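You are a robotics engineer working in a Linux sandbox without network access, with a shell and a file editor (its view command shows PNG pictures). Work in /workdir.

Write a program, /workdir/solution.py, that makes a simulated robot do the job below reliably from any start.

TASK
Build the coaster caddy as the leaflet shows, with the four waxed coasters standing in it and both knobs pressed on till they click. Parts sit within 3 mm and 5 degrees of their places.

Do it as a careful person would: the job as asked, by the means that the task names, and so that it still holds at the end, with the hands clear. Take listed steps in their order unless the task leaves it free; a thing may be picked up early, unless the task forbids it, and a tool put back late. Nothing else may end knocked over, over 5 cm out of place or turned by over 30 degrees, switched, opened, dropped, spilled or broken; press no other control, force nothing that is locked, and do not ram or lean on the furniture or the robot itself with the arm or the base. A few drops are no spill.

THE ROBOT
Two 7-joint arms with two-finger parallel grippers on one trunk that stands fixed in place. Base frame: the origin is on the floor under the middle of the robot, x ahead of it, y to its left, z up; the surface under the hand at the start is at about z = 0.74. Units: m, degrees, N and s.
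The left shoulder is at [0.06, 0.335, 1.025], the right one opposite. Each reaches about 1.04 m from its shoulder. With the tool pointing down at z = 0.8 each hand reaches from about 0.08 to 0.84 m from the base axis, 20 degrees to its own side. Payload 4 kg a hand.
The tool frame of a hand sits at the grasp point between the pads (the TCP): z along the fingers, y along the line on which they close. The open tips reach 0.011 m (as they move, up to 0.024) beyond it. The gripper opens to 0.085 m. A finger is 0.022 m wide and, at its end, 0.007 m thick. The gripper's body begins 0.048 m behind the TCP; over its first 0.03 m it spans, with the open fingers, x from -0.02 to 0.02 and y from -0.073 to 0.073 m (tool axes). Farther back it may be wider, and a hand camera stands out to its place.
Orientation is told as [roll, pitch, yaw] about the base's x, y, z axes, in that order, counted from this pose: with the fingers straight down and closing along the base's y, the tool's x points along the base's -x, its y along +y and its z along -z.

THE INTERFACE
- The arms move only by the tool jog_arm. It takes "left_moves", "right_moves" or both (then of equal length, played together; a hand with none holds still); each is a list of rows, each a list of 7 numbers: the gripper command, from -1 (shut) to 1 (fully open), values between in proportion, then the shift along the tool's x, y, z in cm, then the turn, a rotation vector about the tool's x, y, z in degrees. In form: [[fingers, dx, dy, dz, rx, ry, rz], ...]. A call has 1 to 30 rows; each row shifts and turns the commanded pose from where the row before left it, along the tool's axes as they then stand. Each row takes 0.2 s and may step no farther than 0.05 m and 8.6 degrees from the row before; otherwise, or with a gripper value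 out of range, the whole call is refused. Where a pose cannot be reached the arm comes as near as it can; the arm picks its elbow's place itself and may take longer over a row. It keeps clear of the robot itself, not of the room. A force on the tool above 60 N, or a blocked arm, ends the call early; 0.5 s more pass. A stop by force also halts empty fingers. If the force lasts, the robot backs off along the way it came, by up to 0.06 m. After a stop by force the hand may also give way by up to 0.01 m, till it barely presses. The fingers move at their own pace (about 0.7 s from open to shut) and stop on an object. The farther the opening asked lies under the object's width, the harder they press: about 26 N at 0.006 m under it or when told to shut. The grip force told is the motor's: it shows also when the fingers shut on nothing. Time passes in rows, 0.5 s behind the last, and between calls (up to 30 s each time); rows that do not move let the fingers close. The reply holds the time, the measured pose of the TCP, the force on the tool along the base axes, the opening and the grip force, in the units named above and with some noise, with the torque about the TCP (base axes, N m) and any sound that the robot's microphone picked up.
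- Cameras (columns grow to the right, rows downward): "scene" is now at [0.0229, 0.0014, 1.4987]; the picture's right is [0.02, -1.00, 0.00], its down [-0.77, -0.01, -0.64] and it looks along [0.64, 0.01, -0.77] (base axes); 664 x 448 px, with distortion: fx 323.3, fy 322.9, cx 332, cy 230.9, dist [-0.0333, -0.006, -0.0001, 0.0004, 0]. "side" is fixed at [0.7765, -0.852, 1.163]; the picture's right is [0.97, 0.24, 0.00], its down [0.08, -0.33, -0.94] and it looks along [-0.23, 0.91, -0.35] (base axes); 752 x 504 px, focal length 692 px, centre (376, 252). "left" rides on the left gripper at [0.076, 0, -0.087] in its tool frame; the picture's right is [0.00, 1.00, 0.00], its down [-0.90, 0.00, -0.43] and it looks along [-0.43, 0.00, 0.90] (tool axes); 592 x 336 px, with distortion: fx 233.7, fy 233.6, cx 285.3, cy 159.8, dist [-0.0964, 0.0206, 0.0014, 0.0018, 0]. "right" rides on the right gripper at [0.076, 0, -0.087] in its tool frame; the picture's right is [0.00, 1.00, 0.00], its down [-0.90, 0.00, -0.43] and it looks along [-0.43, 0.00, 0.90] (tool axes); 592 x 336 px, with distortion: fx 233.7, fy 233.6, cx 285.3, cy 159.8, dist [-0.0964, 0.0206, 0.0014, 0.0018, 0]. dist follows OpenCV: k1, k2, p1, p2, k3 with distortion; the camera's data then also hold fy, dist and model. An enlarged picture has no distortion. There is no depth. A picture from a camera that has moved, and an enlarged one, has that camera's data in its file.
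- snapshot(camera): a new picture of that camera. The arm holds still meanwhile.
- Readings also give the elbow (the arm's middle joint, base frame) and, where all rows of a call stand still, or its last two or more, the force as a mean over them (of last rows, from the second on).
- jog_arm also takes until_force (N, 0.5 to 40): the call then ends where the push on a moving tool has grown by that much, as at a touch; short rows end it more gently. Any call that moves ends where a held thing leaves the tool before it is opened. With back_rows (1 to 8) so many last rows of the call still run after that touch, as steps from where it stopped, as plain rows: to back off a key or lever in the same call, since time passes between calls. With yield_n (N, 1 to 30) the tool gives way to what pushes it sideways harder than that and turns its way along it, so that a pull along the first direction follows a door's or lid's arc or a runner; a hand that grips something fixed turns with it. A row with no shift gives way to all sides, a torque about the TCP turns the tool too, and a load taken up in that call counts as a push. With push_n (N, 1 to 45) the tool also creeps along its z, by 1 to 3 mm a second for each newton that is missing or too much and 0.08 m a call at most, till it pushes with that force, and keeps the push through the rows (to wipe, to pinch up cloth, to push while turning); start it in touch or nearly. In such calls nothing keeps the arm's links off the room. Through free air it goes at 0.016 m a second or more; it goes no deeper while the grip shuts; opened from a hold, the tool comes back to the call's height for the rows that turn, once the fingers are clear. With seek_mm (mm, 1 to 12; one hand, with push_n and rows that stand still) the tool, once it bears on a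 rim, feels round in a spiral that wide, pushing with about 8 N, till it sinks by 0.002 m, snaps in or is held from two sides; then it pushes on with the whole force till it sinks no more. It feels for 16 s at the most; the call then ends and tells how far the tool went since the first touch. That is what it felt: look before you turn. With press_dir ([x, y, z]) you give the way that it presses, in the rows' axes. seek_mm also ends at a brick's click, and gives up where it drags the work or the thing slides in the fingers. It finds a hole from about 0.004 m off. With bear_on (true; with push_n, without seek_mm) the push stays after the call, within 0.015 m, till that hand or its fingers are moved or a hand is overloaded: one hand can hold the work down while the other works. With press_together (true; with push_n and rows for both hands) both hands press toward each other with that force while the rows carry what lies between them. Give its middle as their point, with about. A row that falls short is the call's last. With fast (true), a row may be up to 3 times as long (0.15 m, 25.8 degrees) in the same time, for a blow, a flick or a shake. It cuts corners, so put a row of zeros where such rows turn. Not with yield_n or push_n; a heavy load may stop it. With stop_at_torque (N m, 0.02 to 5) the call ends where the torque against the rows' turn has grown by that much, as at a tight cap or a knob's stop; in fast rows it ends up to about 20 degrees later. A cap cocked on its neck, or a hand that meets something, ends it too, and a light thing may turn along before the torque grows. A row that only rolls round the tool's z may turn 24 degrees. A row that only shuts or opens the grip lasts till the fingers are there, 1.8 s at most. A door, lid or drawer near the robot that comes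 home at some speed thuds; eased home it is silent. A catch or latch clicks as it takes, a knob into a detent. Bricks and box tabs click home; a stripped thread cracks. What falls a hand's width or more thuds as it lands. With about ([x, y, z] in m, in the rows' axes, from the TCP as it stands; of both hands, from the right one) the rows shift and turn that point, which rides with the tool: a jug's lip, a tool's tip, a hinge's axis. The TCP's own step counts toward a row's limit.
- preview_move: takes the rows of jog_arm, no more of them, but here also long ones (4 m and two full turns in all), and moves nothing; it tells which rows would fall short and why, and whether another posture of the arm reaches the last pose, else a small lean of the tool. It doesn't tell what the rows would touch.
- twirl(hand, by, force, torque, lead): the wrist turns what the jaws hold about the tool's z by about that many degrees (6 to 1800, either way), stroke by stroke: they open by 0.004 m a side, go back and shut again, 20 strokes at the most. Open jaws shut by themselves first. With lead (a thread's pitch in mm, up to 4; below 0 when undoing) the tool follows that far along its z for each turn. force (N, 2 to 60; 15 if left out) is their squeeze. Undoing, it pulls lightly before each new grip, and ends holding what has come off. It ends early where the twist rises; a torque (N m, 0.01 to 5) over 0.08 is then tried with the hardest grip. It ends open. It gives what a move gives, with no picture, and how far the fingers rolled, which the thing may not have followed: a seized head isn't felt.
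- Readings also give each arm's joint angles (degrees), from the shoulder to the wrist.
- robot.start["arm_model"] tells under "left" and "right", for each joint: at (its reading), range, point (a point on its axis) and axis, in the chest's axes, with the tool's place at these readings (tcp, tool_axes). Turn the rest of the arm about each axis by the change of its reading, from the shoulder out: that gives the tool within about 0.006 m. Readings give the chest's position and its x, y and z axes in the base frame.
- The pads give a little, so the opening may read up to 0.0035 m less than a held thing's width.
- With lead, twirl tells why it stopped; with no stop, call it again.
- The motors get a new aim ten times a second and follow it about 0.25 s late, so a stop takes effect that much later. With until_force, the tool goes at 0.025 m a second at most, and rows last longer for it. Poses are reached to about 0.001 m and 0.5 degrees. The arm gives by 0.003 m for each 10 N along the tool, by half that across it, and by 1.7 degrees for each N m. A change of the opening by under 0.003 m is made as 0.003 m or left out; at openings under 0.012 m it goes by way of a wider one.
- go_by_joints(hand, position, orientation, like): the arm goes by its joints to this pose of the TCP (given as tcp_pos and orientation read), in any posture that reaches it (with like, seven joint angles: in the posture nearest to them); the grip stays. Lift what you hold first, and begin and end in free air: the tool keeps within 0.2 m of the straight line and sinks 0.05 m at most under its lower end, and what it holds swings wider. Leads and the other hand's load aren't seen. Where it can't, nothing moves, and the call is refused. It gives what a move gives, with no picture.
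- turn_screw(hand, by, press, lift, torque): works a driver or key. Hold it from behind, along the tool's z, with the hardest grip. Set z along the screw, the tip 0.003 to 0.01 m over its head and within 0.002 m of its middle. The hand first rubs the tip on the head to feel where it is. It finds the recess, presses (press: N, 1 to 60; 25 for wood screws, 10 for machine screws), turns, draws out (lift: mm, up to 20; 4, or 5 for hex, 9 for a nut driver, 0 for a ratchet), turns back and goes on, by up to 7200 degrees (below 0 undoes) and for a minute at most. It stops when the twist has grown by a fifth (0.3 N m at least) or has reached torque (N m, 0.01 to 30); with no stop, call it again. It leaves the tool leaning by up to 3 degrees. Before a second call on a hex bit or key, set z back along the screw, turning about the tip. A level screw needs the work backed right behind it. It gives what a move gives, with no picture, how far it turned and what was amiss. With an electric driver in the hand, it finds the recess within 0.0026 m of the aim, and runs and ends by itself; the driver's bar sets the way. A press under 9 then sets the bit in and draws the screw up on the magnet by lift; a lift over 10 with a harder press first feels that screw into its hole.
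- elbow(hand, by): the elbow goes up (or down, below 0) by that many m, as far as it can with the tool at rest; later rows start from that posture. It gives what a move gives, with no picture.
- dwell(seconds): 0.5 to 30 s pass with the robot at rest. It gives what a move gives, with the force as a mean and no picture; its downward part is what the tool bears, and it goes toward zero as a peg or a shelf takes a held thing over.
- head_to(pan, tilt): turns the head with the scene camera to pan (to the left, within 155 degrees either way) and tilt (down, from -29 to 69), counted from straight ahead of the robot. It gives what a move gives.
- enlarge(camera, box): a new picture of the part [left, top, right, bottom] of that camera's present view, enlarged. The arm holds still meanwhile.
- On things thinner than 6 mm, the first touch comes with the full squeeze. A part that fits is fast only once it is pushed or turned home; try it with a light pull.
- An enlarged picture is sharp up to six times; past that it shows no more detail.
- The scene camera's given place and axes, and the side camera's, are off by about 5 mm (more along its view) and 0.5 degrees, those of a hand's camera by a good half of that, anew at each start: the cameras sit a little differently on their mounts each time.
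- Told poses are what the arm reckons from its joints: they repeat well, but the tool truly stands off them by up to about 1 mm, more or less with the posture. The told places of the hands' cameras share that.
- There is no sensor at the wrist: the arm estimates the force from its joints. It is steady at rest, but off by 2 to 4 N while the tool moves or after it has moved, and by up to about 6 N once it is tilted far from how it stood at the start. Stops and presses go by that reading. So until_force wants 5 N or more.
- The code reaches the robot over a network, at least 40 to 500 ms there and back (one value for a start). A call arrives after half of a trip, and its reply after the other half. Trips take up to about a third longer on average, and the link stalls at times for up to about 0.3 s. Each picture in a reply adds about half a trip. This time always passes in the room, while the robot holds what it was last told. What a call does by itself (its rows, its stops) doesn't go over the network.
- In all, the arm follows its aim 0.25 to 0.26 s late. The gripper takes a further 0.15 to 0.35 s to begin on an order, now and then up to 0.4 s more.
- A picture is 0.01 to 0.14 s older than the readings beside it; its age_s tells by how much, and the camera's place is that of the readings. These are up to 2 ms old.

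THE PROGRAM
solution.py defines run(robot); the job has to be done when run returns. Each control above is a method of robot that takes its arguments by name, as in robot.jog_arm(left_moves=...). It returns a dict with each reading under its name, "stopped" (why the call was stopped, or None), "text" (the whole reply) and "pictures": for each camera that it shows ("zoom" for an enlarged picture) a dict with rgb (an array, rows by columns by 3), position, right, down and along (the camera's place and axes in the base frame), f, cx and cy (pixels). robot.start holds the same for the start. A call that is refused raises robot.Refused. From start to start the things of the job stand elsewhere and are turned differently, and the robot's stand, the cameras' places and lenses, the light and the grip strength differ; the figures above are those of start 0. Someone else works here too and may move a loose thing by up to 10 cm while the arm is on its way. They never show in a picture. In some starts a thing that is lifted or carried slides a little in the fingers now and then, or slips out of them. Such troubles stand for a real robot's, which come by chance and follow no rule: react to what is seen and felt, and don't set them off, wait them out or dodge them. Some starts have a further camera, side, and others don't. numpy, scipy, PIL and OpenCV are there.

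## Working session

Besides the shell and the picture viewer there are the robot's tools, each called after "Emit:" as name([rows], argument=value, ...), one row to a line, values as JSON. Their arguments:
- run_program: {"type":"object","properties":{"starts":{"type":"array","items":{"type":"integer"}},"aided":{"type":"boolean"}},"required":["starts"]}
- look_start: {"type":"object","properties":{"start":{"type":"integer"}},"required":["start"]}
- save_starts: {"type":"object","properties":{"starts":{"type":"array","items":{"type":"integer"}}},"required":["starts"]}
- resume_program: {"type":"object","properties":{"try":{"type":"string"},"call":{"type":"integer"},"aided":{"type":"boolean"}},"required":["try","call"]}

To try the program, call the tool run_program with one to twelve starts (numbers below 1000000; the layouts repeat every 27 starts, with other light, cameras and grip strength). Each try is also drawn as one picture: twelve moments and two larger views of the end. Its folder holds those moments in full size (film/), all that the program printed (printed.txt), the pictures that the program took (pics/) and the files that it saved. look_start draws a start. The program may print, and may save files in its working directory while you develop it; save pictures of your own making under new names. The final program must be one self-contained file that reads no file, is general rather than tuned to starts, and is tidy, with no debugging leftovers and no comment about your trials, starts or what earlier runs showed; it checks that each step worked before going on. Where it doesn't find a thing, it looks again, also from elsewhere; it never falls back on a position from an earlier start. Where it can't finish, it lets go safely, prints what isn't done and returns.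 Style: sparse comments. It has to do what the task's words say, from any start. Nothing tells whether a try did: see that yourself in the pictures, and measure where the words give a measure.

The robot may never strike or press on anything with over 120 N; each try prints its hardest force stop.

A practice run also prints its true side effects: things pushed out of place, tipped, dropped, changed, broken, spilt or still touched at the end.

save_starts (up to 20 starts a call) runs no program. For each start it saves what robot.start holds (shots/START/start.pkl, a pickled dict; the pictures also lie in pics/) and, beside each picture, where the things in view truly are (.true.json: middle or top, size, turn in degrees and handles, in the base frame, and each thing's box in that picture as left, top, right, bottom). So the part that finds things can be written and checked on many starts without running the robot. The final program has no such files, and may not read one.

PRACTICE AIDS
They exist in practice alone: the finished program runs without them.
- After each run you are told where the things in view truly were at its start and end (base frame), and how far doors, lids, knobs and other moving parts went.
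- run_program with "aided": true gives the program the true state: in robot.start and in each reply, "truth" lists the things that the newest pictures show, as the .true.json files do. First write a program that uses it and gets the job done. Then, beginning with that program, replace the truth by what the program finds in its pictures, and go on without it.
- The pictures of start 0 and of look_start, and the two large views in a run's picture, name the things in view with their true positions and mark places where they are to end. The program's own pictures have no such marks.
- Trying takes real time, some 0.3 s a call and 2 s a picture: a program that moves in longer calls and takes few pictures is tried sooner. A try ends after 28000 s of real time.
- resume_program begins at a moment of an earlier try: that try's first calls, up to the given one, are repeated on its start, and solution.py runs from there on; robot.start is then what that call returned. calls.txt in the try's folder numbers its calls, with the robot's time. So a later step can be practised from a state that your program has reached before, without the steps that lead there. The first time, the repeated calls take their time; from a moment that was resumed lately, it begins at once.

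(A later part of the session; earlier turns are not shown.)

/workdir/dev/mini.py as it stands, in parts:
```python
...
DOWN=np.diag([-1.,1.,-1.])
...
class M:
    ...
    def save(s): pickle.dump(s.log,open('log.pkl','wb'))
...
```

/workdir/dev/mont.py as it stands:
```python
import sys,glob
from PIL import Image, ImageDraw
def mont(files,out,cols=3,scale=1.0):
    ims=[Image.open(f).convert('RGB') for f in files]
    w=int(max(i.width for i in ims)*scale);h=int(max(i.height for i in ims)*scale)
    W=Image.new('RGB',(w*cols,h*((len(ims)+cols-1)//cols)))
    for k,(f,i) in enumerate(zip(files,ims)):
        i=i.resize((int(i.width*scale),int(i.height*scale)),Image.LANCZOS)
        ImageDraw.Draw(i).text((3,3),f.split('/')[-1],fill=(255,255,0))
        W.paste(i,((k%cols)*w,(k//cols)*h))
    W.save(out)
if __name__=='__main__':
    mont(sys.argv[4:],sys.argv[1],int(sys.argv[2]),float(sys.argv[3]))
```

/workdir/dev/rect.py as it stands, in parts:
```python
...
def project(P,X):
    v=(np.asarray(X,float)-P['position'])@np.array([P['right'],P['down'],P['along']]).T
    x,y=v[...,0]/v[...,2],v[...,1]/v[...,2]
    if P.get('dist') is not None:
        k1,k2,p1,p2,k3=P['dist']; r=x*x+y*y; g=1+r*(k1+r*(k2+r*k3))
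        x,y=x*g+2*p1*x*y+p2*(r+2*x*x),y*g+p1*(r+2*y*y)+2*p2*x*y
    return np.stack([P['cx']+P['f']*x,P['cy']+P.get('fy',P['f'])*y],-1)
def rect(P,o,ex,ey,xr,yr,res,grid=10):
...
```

View /workdir/tmp/a.png

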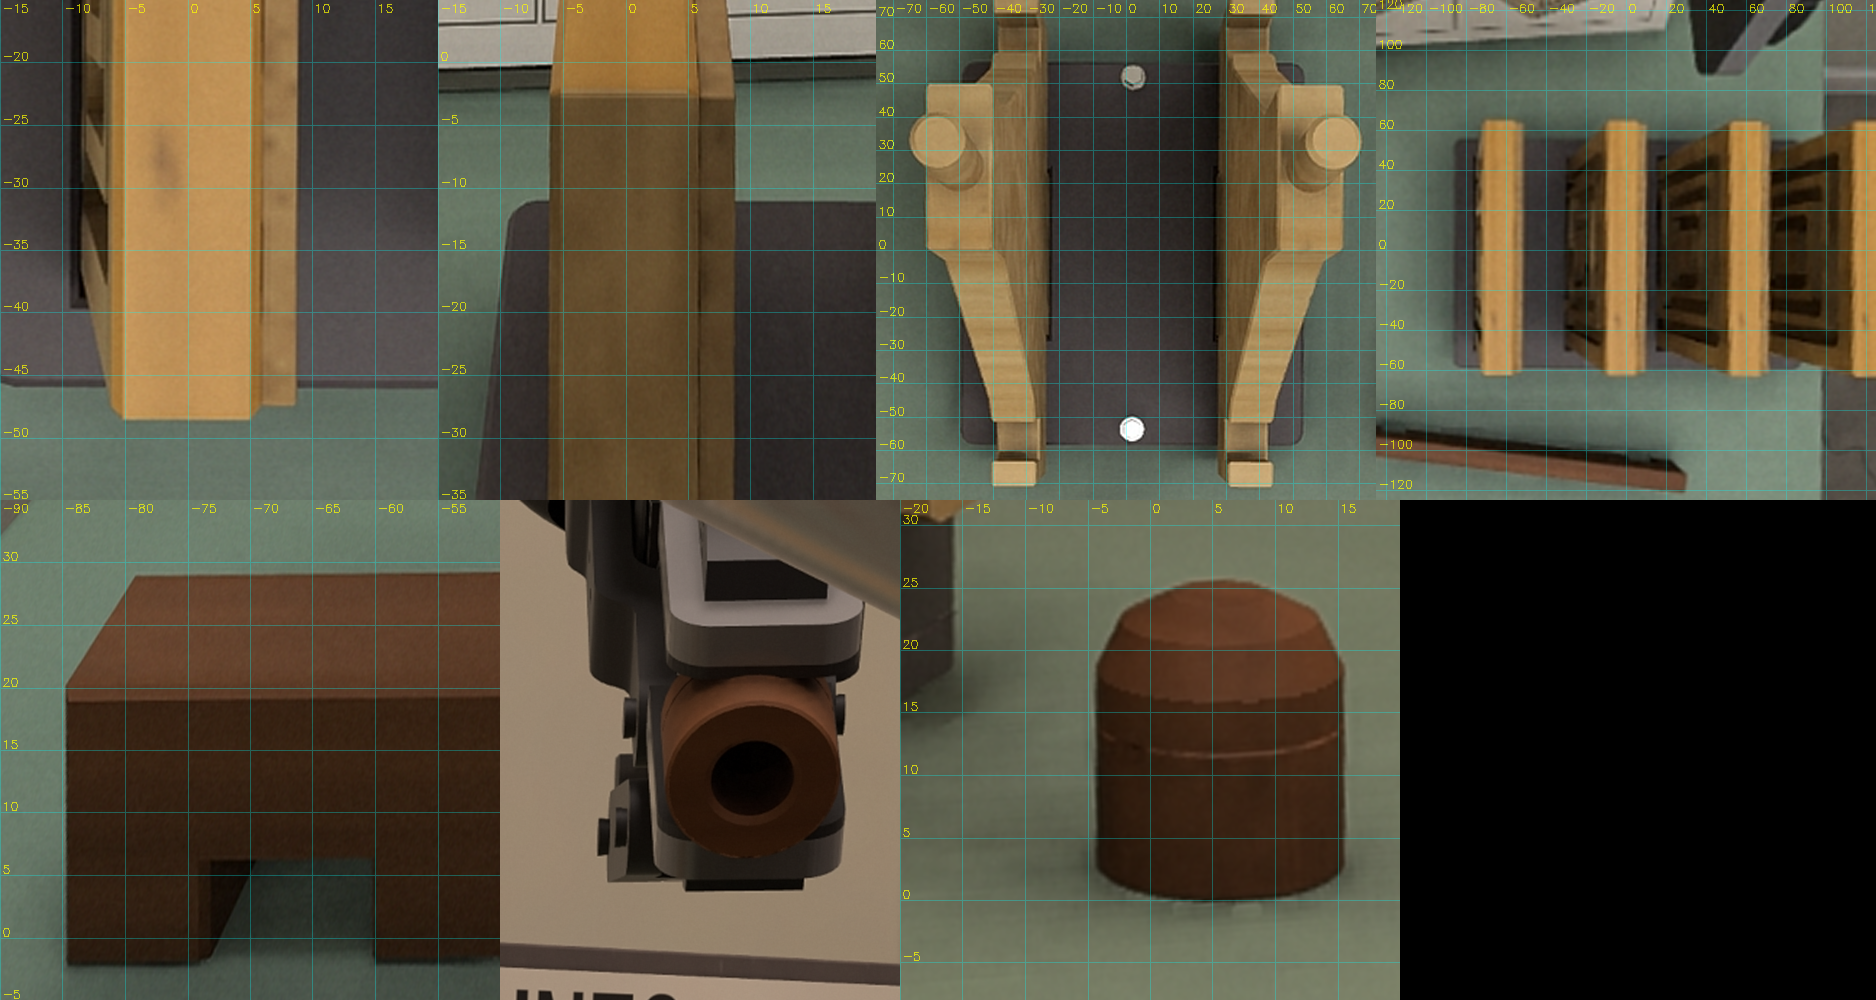

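```bash
cd /workdir
cat > tmp/m.py <<'E'
import sys; sys.path.insert(0,'dev')
from rect import *; import json
for s in range(0,27,2):
    P=pickle.load(open(f'shots/{s}/start.pkl','rb'))['pictures']
    out=[]
    for c in ('scene','left'):
        p=P[c]; T=json.load(open(f'shots/{s}/pics/000_{c}.true.json'))['things']
        L=np.log(cv2.GaussianBlur(p['rgb'].astype(np.float32),(0,0),.6)+4)
        def at(X):
            u=project(p,X).astype(int); 
            if not(0<=u[0]<L.shape[1] and 0<=u[1]<L.shape[0]): return np.zeros(3)*np.nan
            l=L[u[1],u[0]]; return np.array([l[0]-l[1],l[1]-l[2],l[1]])
        def best(X,key,r=.008):
            g=np.mgrid[-2:3,-2:3].reshape(2,-1).T*r/2
            v=np.array([at(np.array(X)+[a,b,0]) for a,b in g]); return v[np.argmax(key(v))]
        f=lambda n:[t for t in T if n in t['name']]
        try:
            b=f('handle')[0]; tab=best(b['centre'],lambda v:-v[:,0],.04); bar=best(b['centre'],lambda v:v[:,0])
            base=best(f('base')[0]['centre'],lambda v:v[:,2]); co=best(f('waxed')[0]['centre'],lambda v:v[:,1])
            out.append(f"{c} tab {np.round(tab,2)} bar {np.round(bar-tab,2)} base {np.round(base-tab,2)} co {np.round(co-tab,2)}")
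        except IndexError: pass
    print(s,' | '.join(out))
E
python3 tmp/m.py; python3 -c "
from PIL import Image
a=Image.open('tmp/scenes1.png').resize((1328,896)); b=Image.open('tmp/scenes2.png').resize((1328,896))
W=Image.new('RGB',(1328,1792)); W.paste(a,(0,0)); W.paste(b,(0,896)); W.save('tmp/a.png')"
```

```text
0 scene tab [-0.14  0.22  4.97] bar [ 0.56  0.25 -0.68] base [0.3  0.15 0.22] co [ 0.49  0.49 -0.31] | left tab [-0.14  0.21  4.87] bar [ 0.56  0.23 -0.68] base [0.33 0.2  0.13] co [ 0.47  0.51 -0.3 ]
2 scene tab [-0.16  0.12  4.97] bar [ 0.56  0.23 -0.58] base [0.31 0.22 0.11] co [ 0.43  0.44 -0.13] | left tab [-0.16  0.13  4.98] bar [ 0.58  0.26 -0.6 ] base [0.31 0.18 0.24] co [ 0.46  0.53 -0.07]
4 scene tab [0.   0.26 4.94] bar [ 0.56  0.24 -0.65] base [0.3  0.18 0.14] co [ 0.57  0.8  -1.78] | left tab [-0.18  0.13  5.11] bar [ 0.55  0.25 -0.66] base [0.32 0.22 0.05] co [ 0.46  0.52 -0.2 ]
6 scene tab [-0.16  0.16  4.97] bar [ 0.57  0.26 -0.6 ] base [0.3  0.19 0.32] co [ 0.65  0.58 -2.08] | left tab [nan nan nan] bar [nan nan nan] base [nan nan nan] co [nan nan nan]
8 scene tab [-0.16  0.16  4.88] bar [ 0.57  0.23 -0.7 ] base [0.32 0.19 0.28] co [ 0.57  0.92 -1.03] | left tab [nan nan nan] bar [nan nan nan] base [nan nan nan] co [nan nan nan]
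10 scene tab [-0.11  0.22  4.99] bar [ 0.54  0.2  -0.51] base [0.29 0.2  0.17] co [ 0.56  0.97 -1.13] | left tab [-0.1   0.21  5.01] bar [ 0.55  0.25 -0.49] base [0.31 0.22 0.28] co [ 0.51  0.57 -1.58]
12 scene tab [-0.07  0.18  5.  ] bar [ 0.54  0.22 -0.53] base [0.29 0.21 0.24] co [ 0.51  0.76 -1.53] | left tab [nan nan nan] bar [nan nan nan] base [nan nan nan] co [nan nan nan]
14 scene tab [-0.17  0.14  4.9 ] bar [ 0.55  0.26 -0.43] base [0.32 0.21 0.28] co [ 0.53  0.88 -1.01] | left tab [-0.14  0.15  5.01] bar [ 0.56  0.23 -0.5 ] base [0.3  0.22 0.27] co [ 0.55  0.79 -1.44]
16 scene tab [-0.16  0.15  4.73] bar [ 0.57  0.26 -0.89] base [0.31 0.21 0.48] co [ 0.5   0.7  -0.68] | left tab [nan nan nan] bar [nan nan nan] base [nan nan nan] co [nan nan nan]
18 scene tab [-0.16  0.11  5.03] bar [ 0.54  0.21 -0.59] base [0.31 0.22 0.17] co [ 0.52  0.7  -0.93] | left tab [nan nan nan] bar [nan nan nan] base [nan nan nan] co [nan nan nan]
20 scene tab [-0.17  0.15  4.96] bar [ 0.56  0.2  -0.49] base [0.32 0.2  0.22] co [ 0.52  0.79 -1.23] | left tab [-0.17  0.11  5.06] bar [ 0.54  0.22 -0.57] base [0.31 0.21 0.16] co [ 0.44  0.53 -0.06]
22 scene tab [-0.11  0.17  4.88] bar [ 0.55  0.24 -0.49] base [0.28 0.18 0.38] co [0.39 0.44 0.21] | left tab [-0.08  0.18  5.13] bar [ 0.54  0.2  -0.64] base [0.28 0.2  0.19] co [0.4  0.44 0.04]
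24 scene tab [-0.17  0.13  4.91] bar [ 0.54  0.24 -0.5 ] base [0.32 0.21 0.27] co [ 0.46  0.6  -0.36] | left tab [nan nan nan] bar [nan nan nan] base [nan nan nan] co [nan nan nan]
26 scene tab [-0.1   0.18  4.94] bar [ 0.57  0.25 -0.65] base [0.31 0.19 0.31] co [ 0.5   0.7  -0.53] | left tab [nan nan nan] bar [nan nan nan] base [nan nan nan] co [nan nan nan]
```

View /workdir/tmp/a.png

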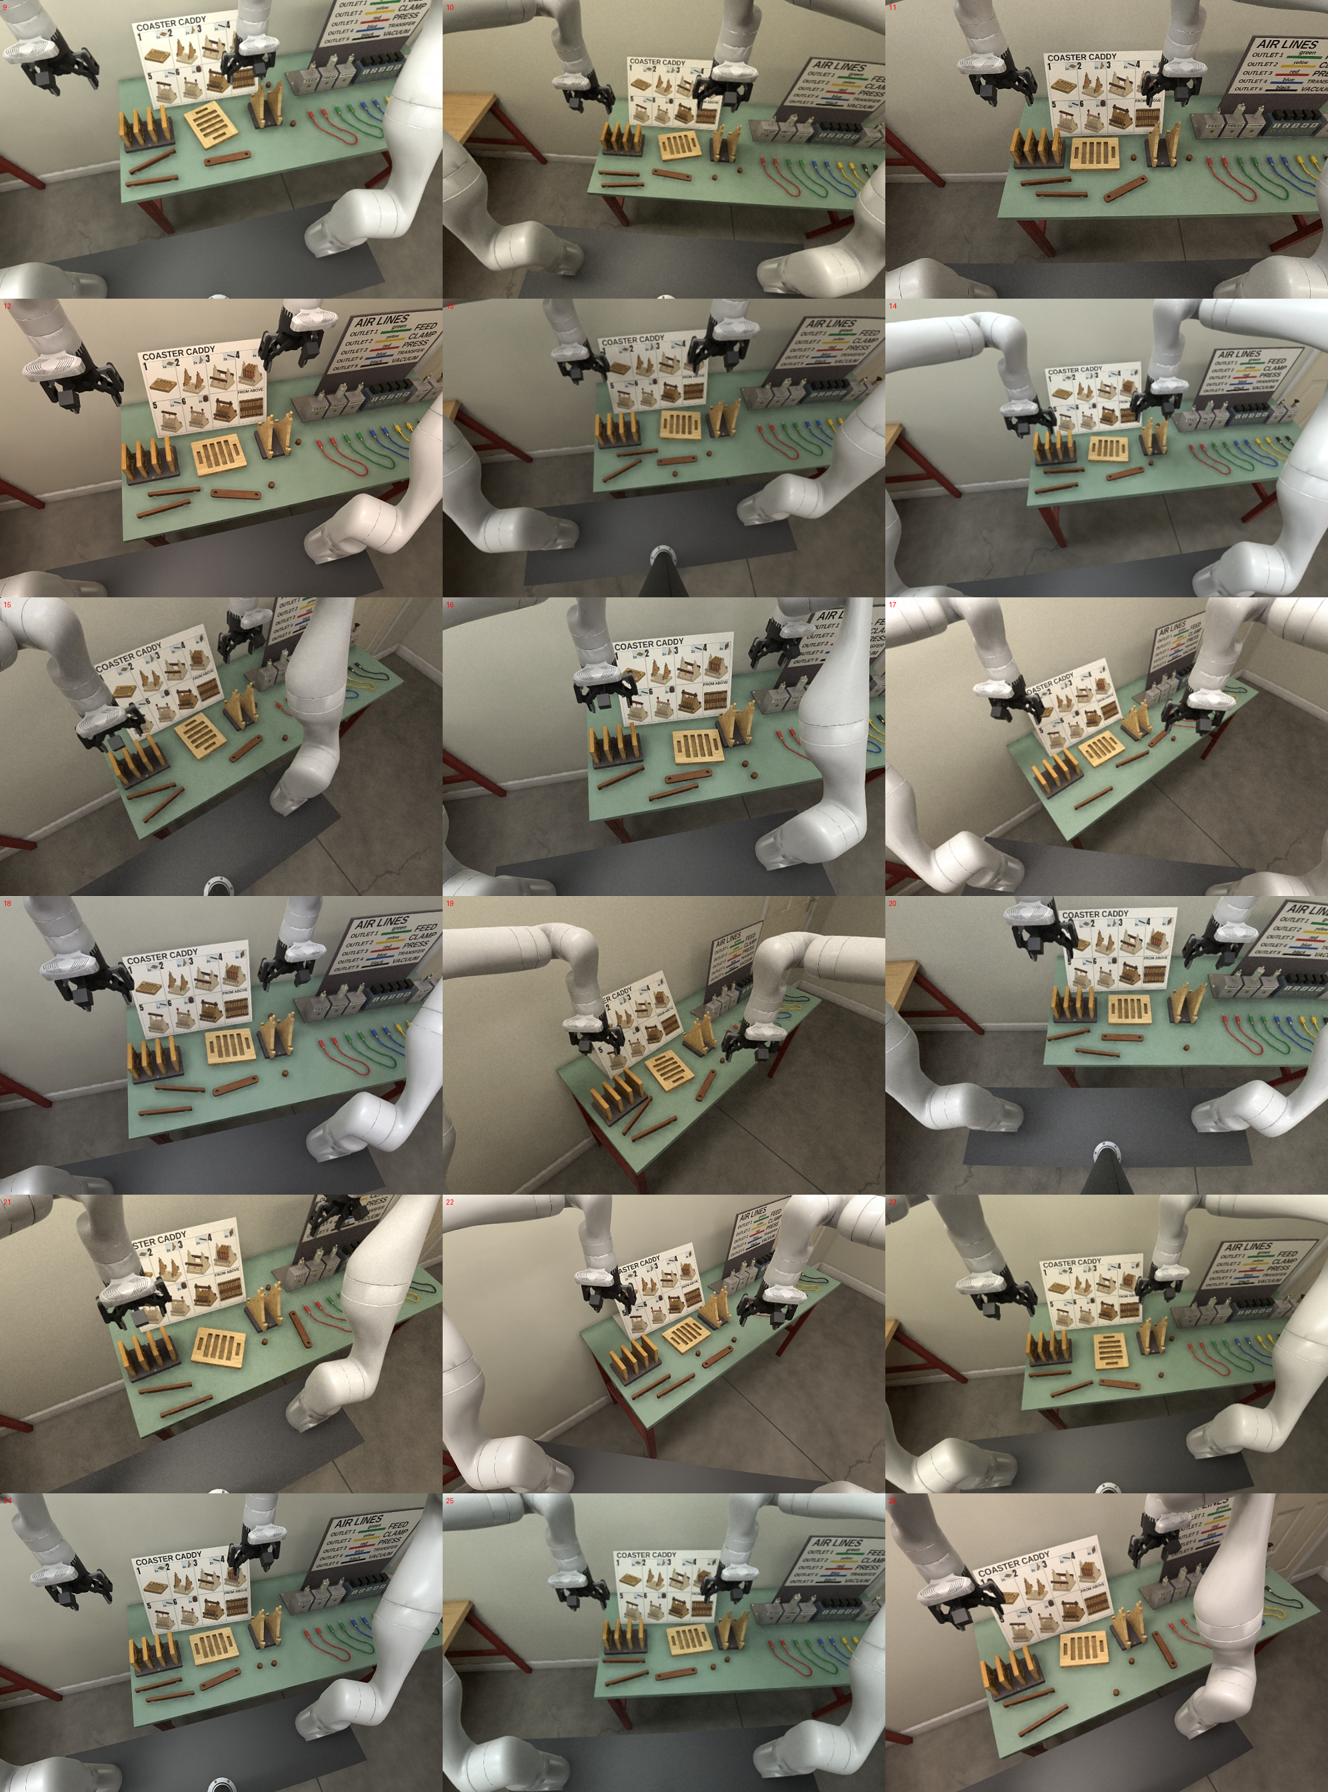

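```bash
cd /workdir; cat > tmp/m.py <<'E'
import sys; sys.path.insert(0,'dev')
from rect import *; from mini import *
def rel(P,r,h):
    p=np.array(r[h+'_tcp_pos']); R=Rot.from_euler('xyz',r[h+'_orientation'],degrees=True).as_matrix()@DOWN
    C=np.array([P['right'],P['down'],P['along']]).T
    N=np.array([[0,1,0],[-.9028,0,-.43],[-.43,0,.9028]]).T
    return np.round(R.T@(P['position']-p)*1000,1), np.round(Rot.from_matrix(N.T@R.T@C).as_rotvec(degrees=True),2)
for s in range(0,27,3):
    d=pickle.load(open(f'shots/{s}/start.pkl','rb'))
    print(s,[ (*rel(d['pictures'][h],d,h),d['pictures'][h]['f'],d['pictures'][h]['rgb'].shape[:2]) for h in('left','right')], d['pictures']['scene']['f'], d['pictures']['scene']['rgb'].shape)
for l in pickle.load(open('runs/009_start1/log.pkl','rb')): print(rel(l[2],l[3],'right'))
E
python3 tmp/m.py | sed 's/array//g'
```

```text
0 [(([ 76.9,  -0.2, -86.6]), ([ 0.03,  0.01, -0.09]), 233.7, (336, 592)), (([ 75.3,  -0.4, -87.1]), ([0.1 , 0.01, 0.  ]), 233.7, (336, 592))] 323.3 (448, 664, 3)
3 [(([ 76.7,  -0.7, -86.3]), ([ 0.07, -0.03, -0.03]), 233.7, (336, 592)), (([ 75.7,   0.4, -87.1]), ([ 0.04,  0.04, -0.03]), 233.7, (336, 592))] 305.2 (448, 664, 3)
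6 [(([ 76.8,   0.7, -86.3]), ([ 0.01, -0.01, -0.11]), 233.7, (336, 592)), (([ 76.5,  -0.9, -86.8]), ([-0.07,  0.  , -0.06]), 233.7, (336, 592))] 372.1 (448, 664, 3)
9 [(([ 77.1,   0.1, -86.4]), ([ 0.02, -0.05, -0.05]), 233.7, (336, 592)), (([ 75.5,  -0.9, -87.5]), ([ 0.08, -0.03, -0.02]), 233.7, (336, 592))] 368.3 (448, 664, 3)
12 [(([ 77.2,   0. , -86.4]), ([-0.02, -0.04, -0.06]), 233.7, (336, 592)), (([ 75.5,  -0.1, -87.1]), ([ 0.02, -0.06, -0.13]), 233.7, (336, 592))] 358.8 (448, 664, 3)
15 [(([ 76.3,  -0.8, -86.3]), ([-0.02, -0.02, -0.09]), 233.7, (336, 592)), (([ 76.5,   1.1, -86.6]), ([ 0.  , -0.03, -0.08]), 233.7, (336, 592))] 335.0 (448, 664, 3)
18 [(([ 76.5,  -0.7, -86.1]), ([-0.05, -0.03,  0.01]), 233.7, (336, 592)), (([ 75.7,   0.7, -87.1]), ([0.04, 0.01, 0.  ]), 233.7, (336, 592))] 356.2 (448, 664, 3)
21 [(([ 77.1,  -0.3, -86.4]), ([ 0.01, -0.01,  0.02]), 233.7, (336, 592)), (([ 75.3,  -0.2, -87.1]), ([-0.02, -0.  , -0.02]), 233.7, (336, 592))] 364.6 (448, 664, 3)
24 [(([ 76.8,  -0.7, -86.1]), ([-0.04,  0.12,  0.06]), 233.7, (336, 592)), (([ 75.2,   0.4, -86.9]), ([-0.02,  0.14,  0.08]), 233.7, (336, 592))] 322.7 (448, 664, 3)
(([ 75.4,   0.3, -87.2]), ([0.  , 0.07, 0.11]))
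(([ 75.4,   0.3, -87.2]), ([0.  , 0.07, 0.11]))
(([ 75.4,   0.3, -87.2]), ([0.  , 0.06, 0.11]))
(([ 75.7,   0.2, -86.4]), ([-0.06, -0.01,  0.1 ]))
(([ 75.6,   0.1, -86.5]), ([-0.04, -0.  ,  0.11]))
(([ 75.5,   0.3, -86.9]), ([-0.03,  0.08,  0.11]))
(([ 75.5,   0.4, -86.5]), ([-0.06,  0.02,  0.13]))
(([ 76.9,   0.3, -86.5]), ([-0.18,  0.2 ,  0.07]))
(([ 75.6,   0.7, -87.6]), ([-0.12, -0.02,  0.16]))
```

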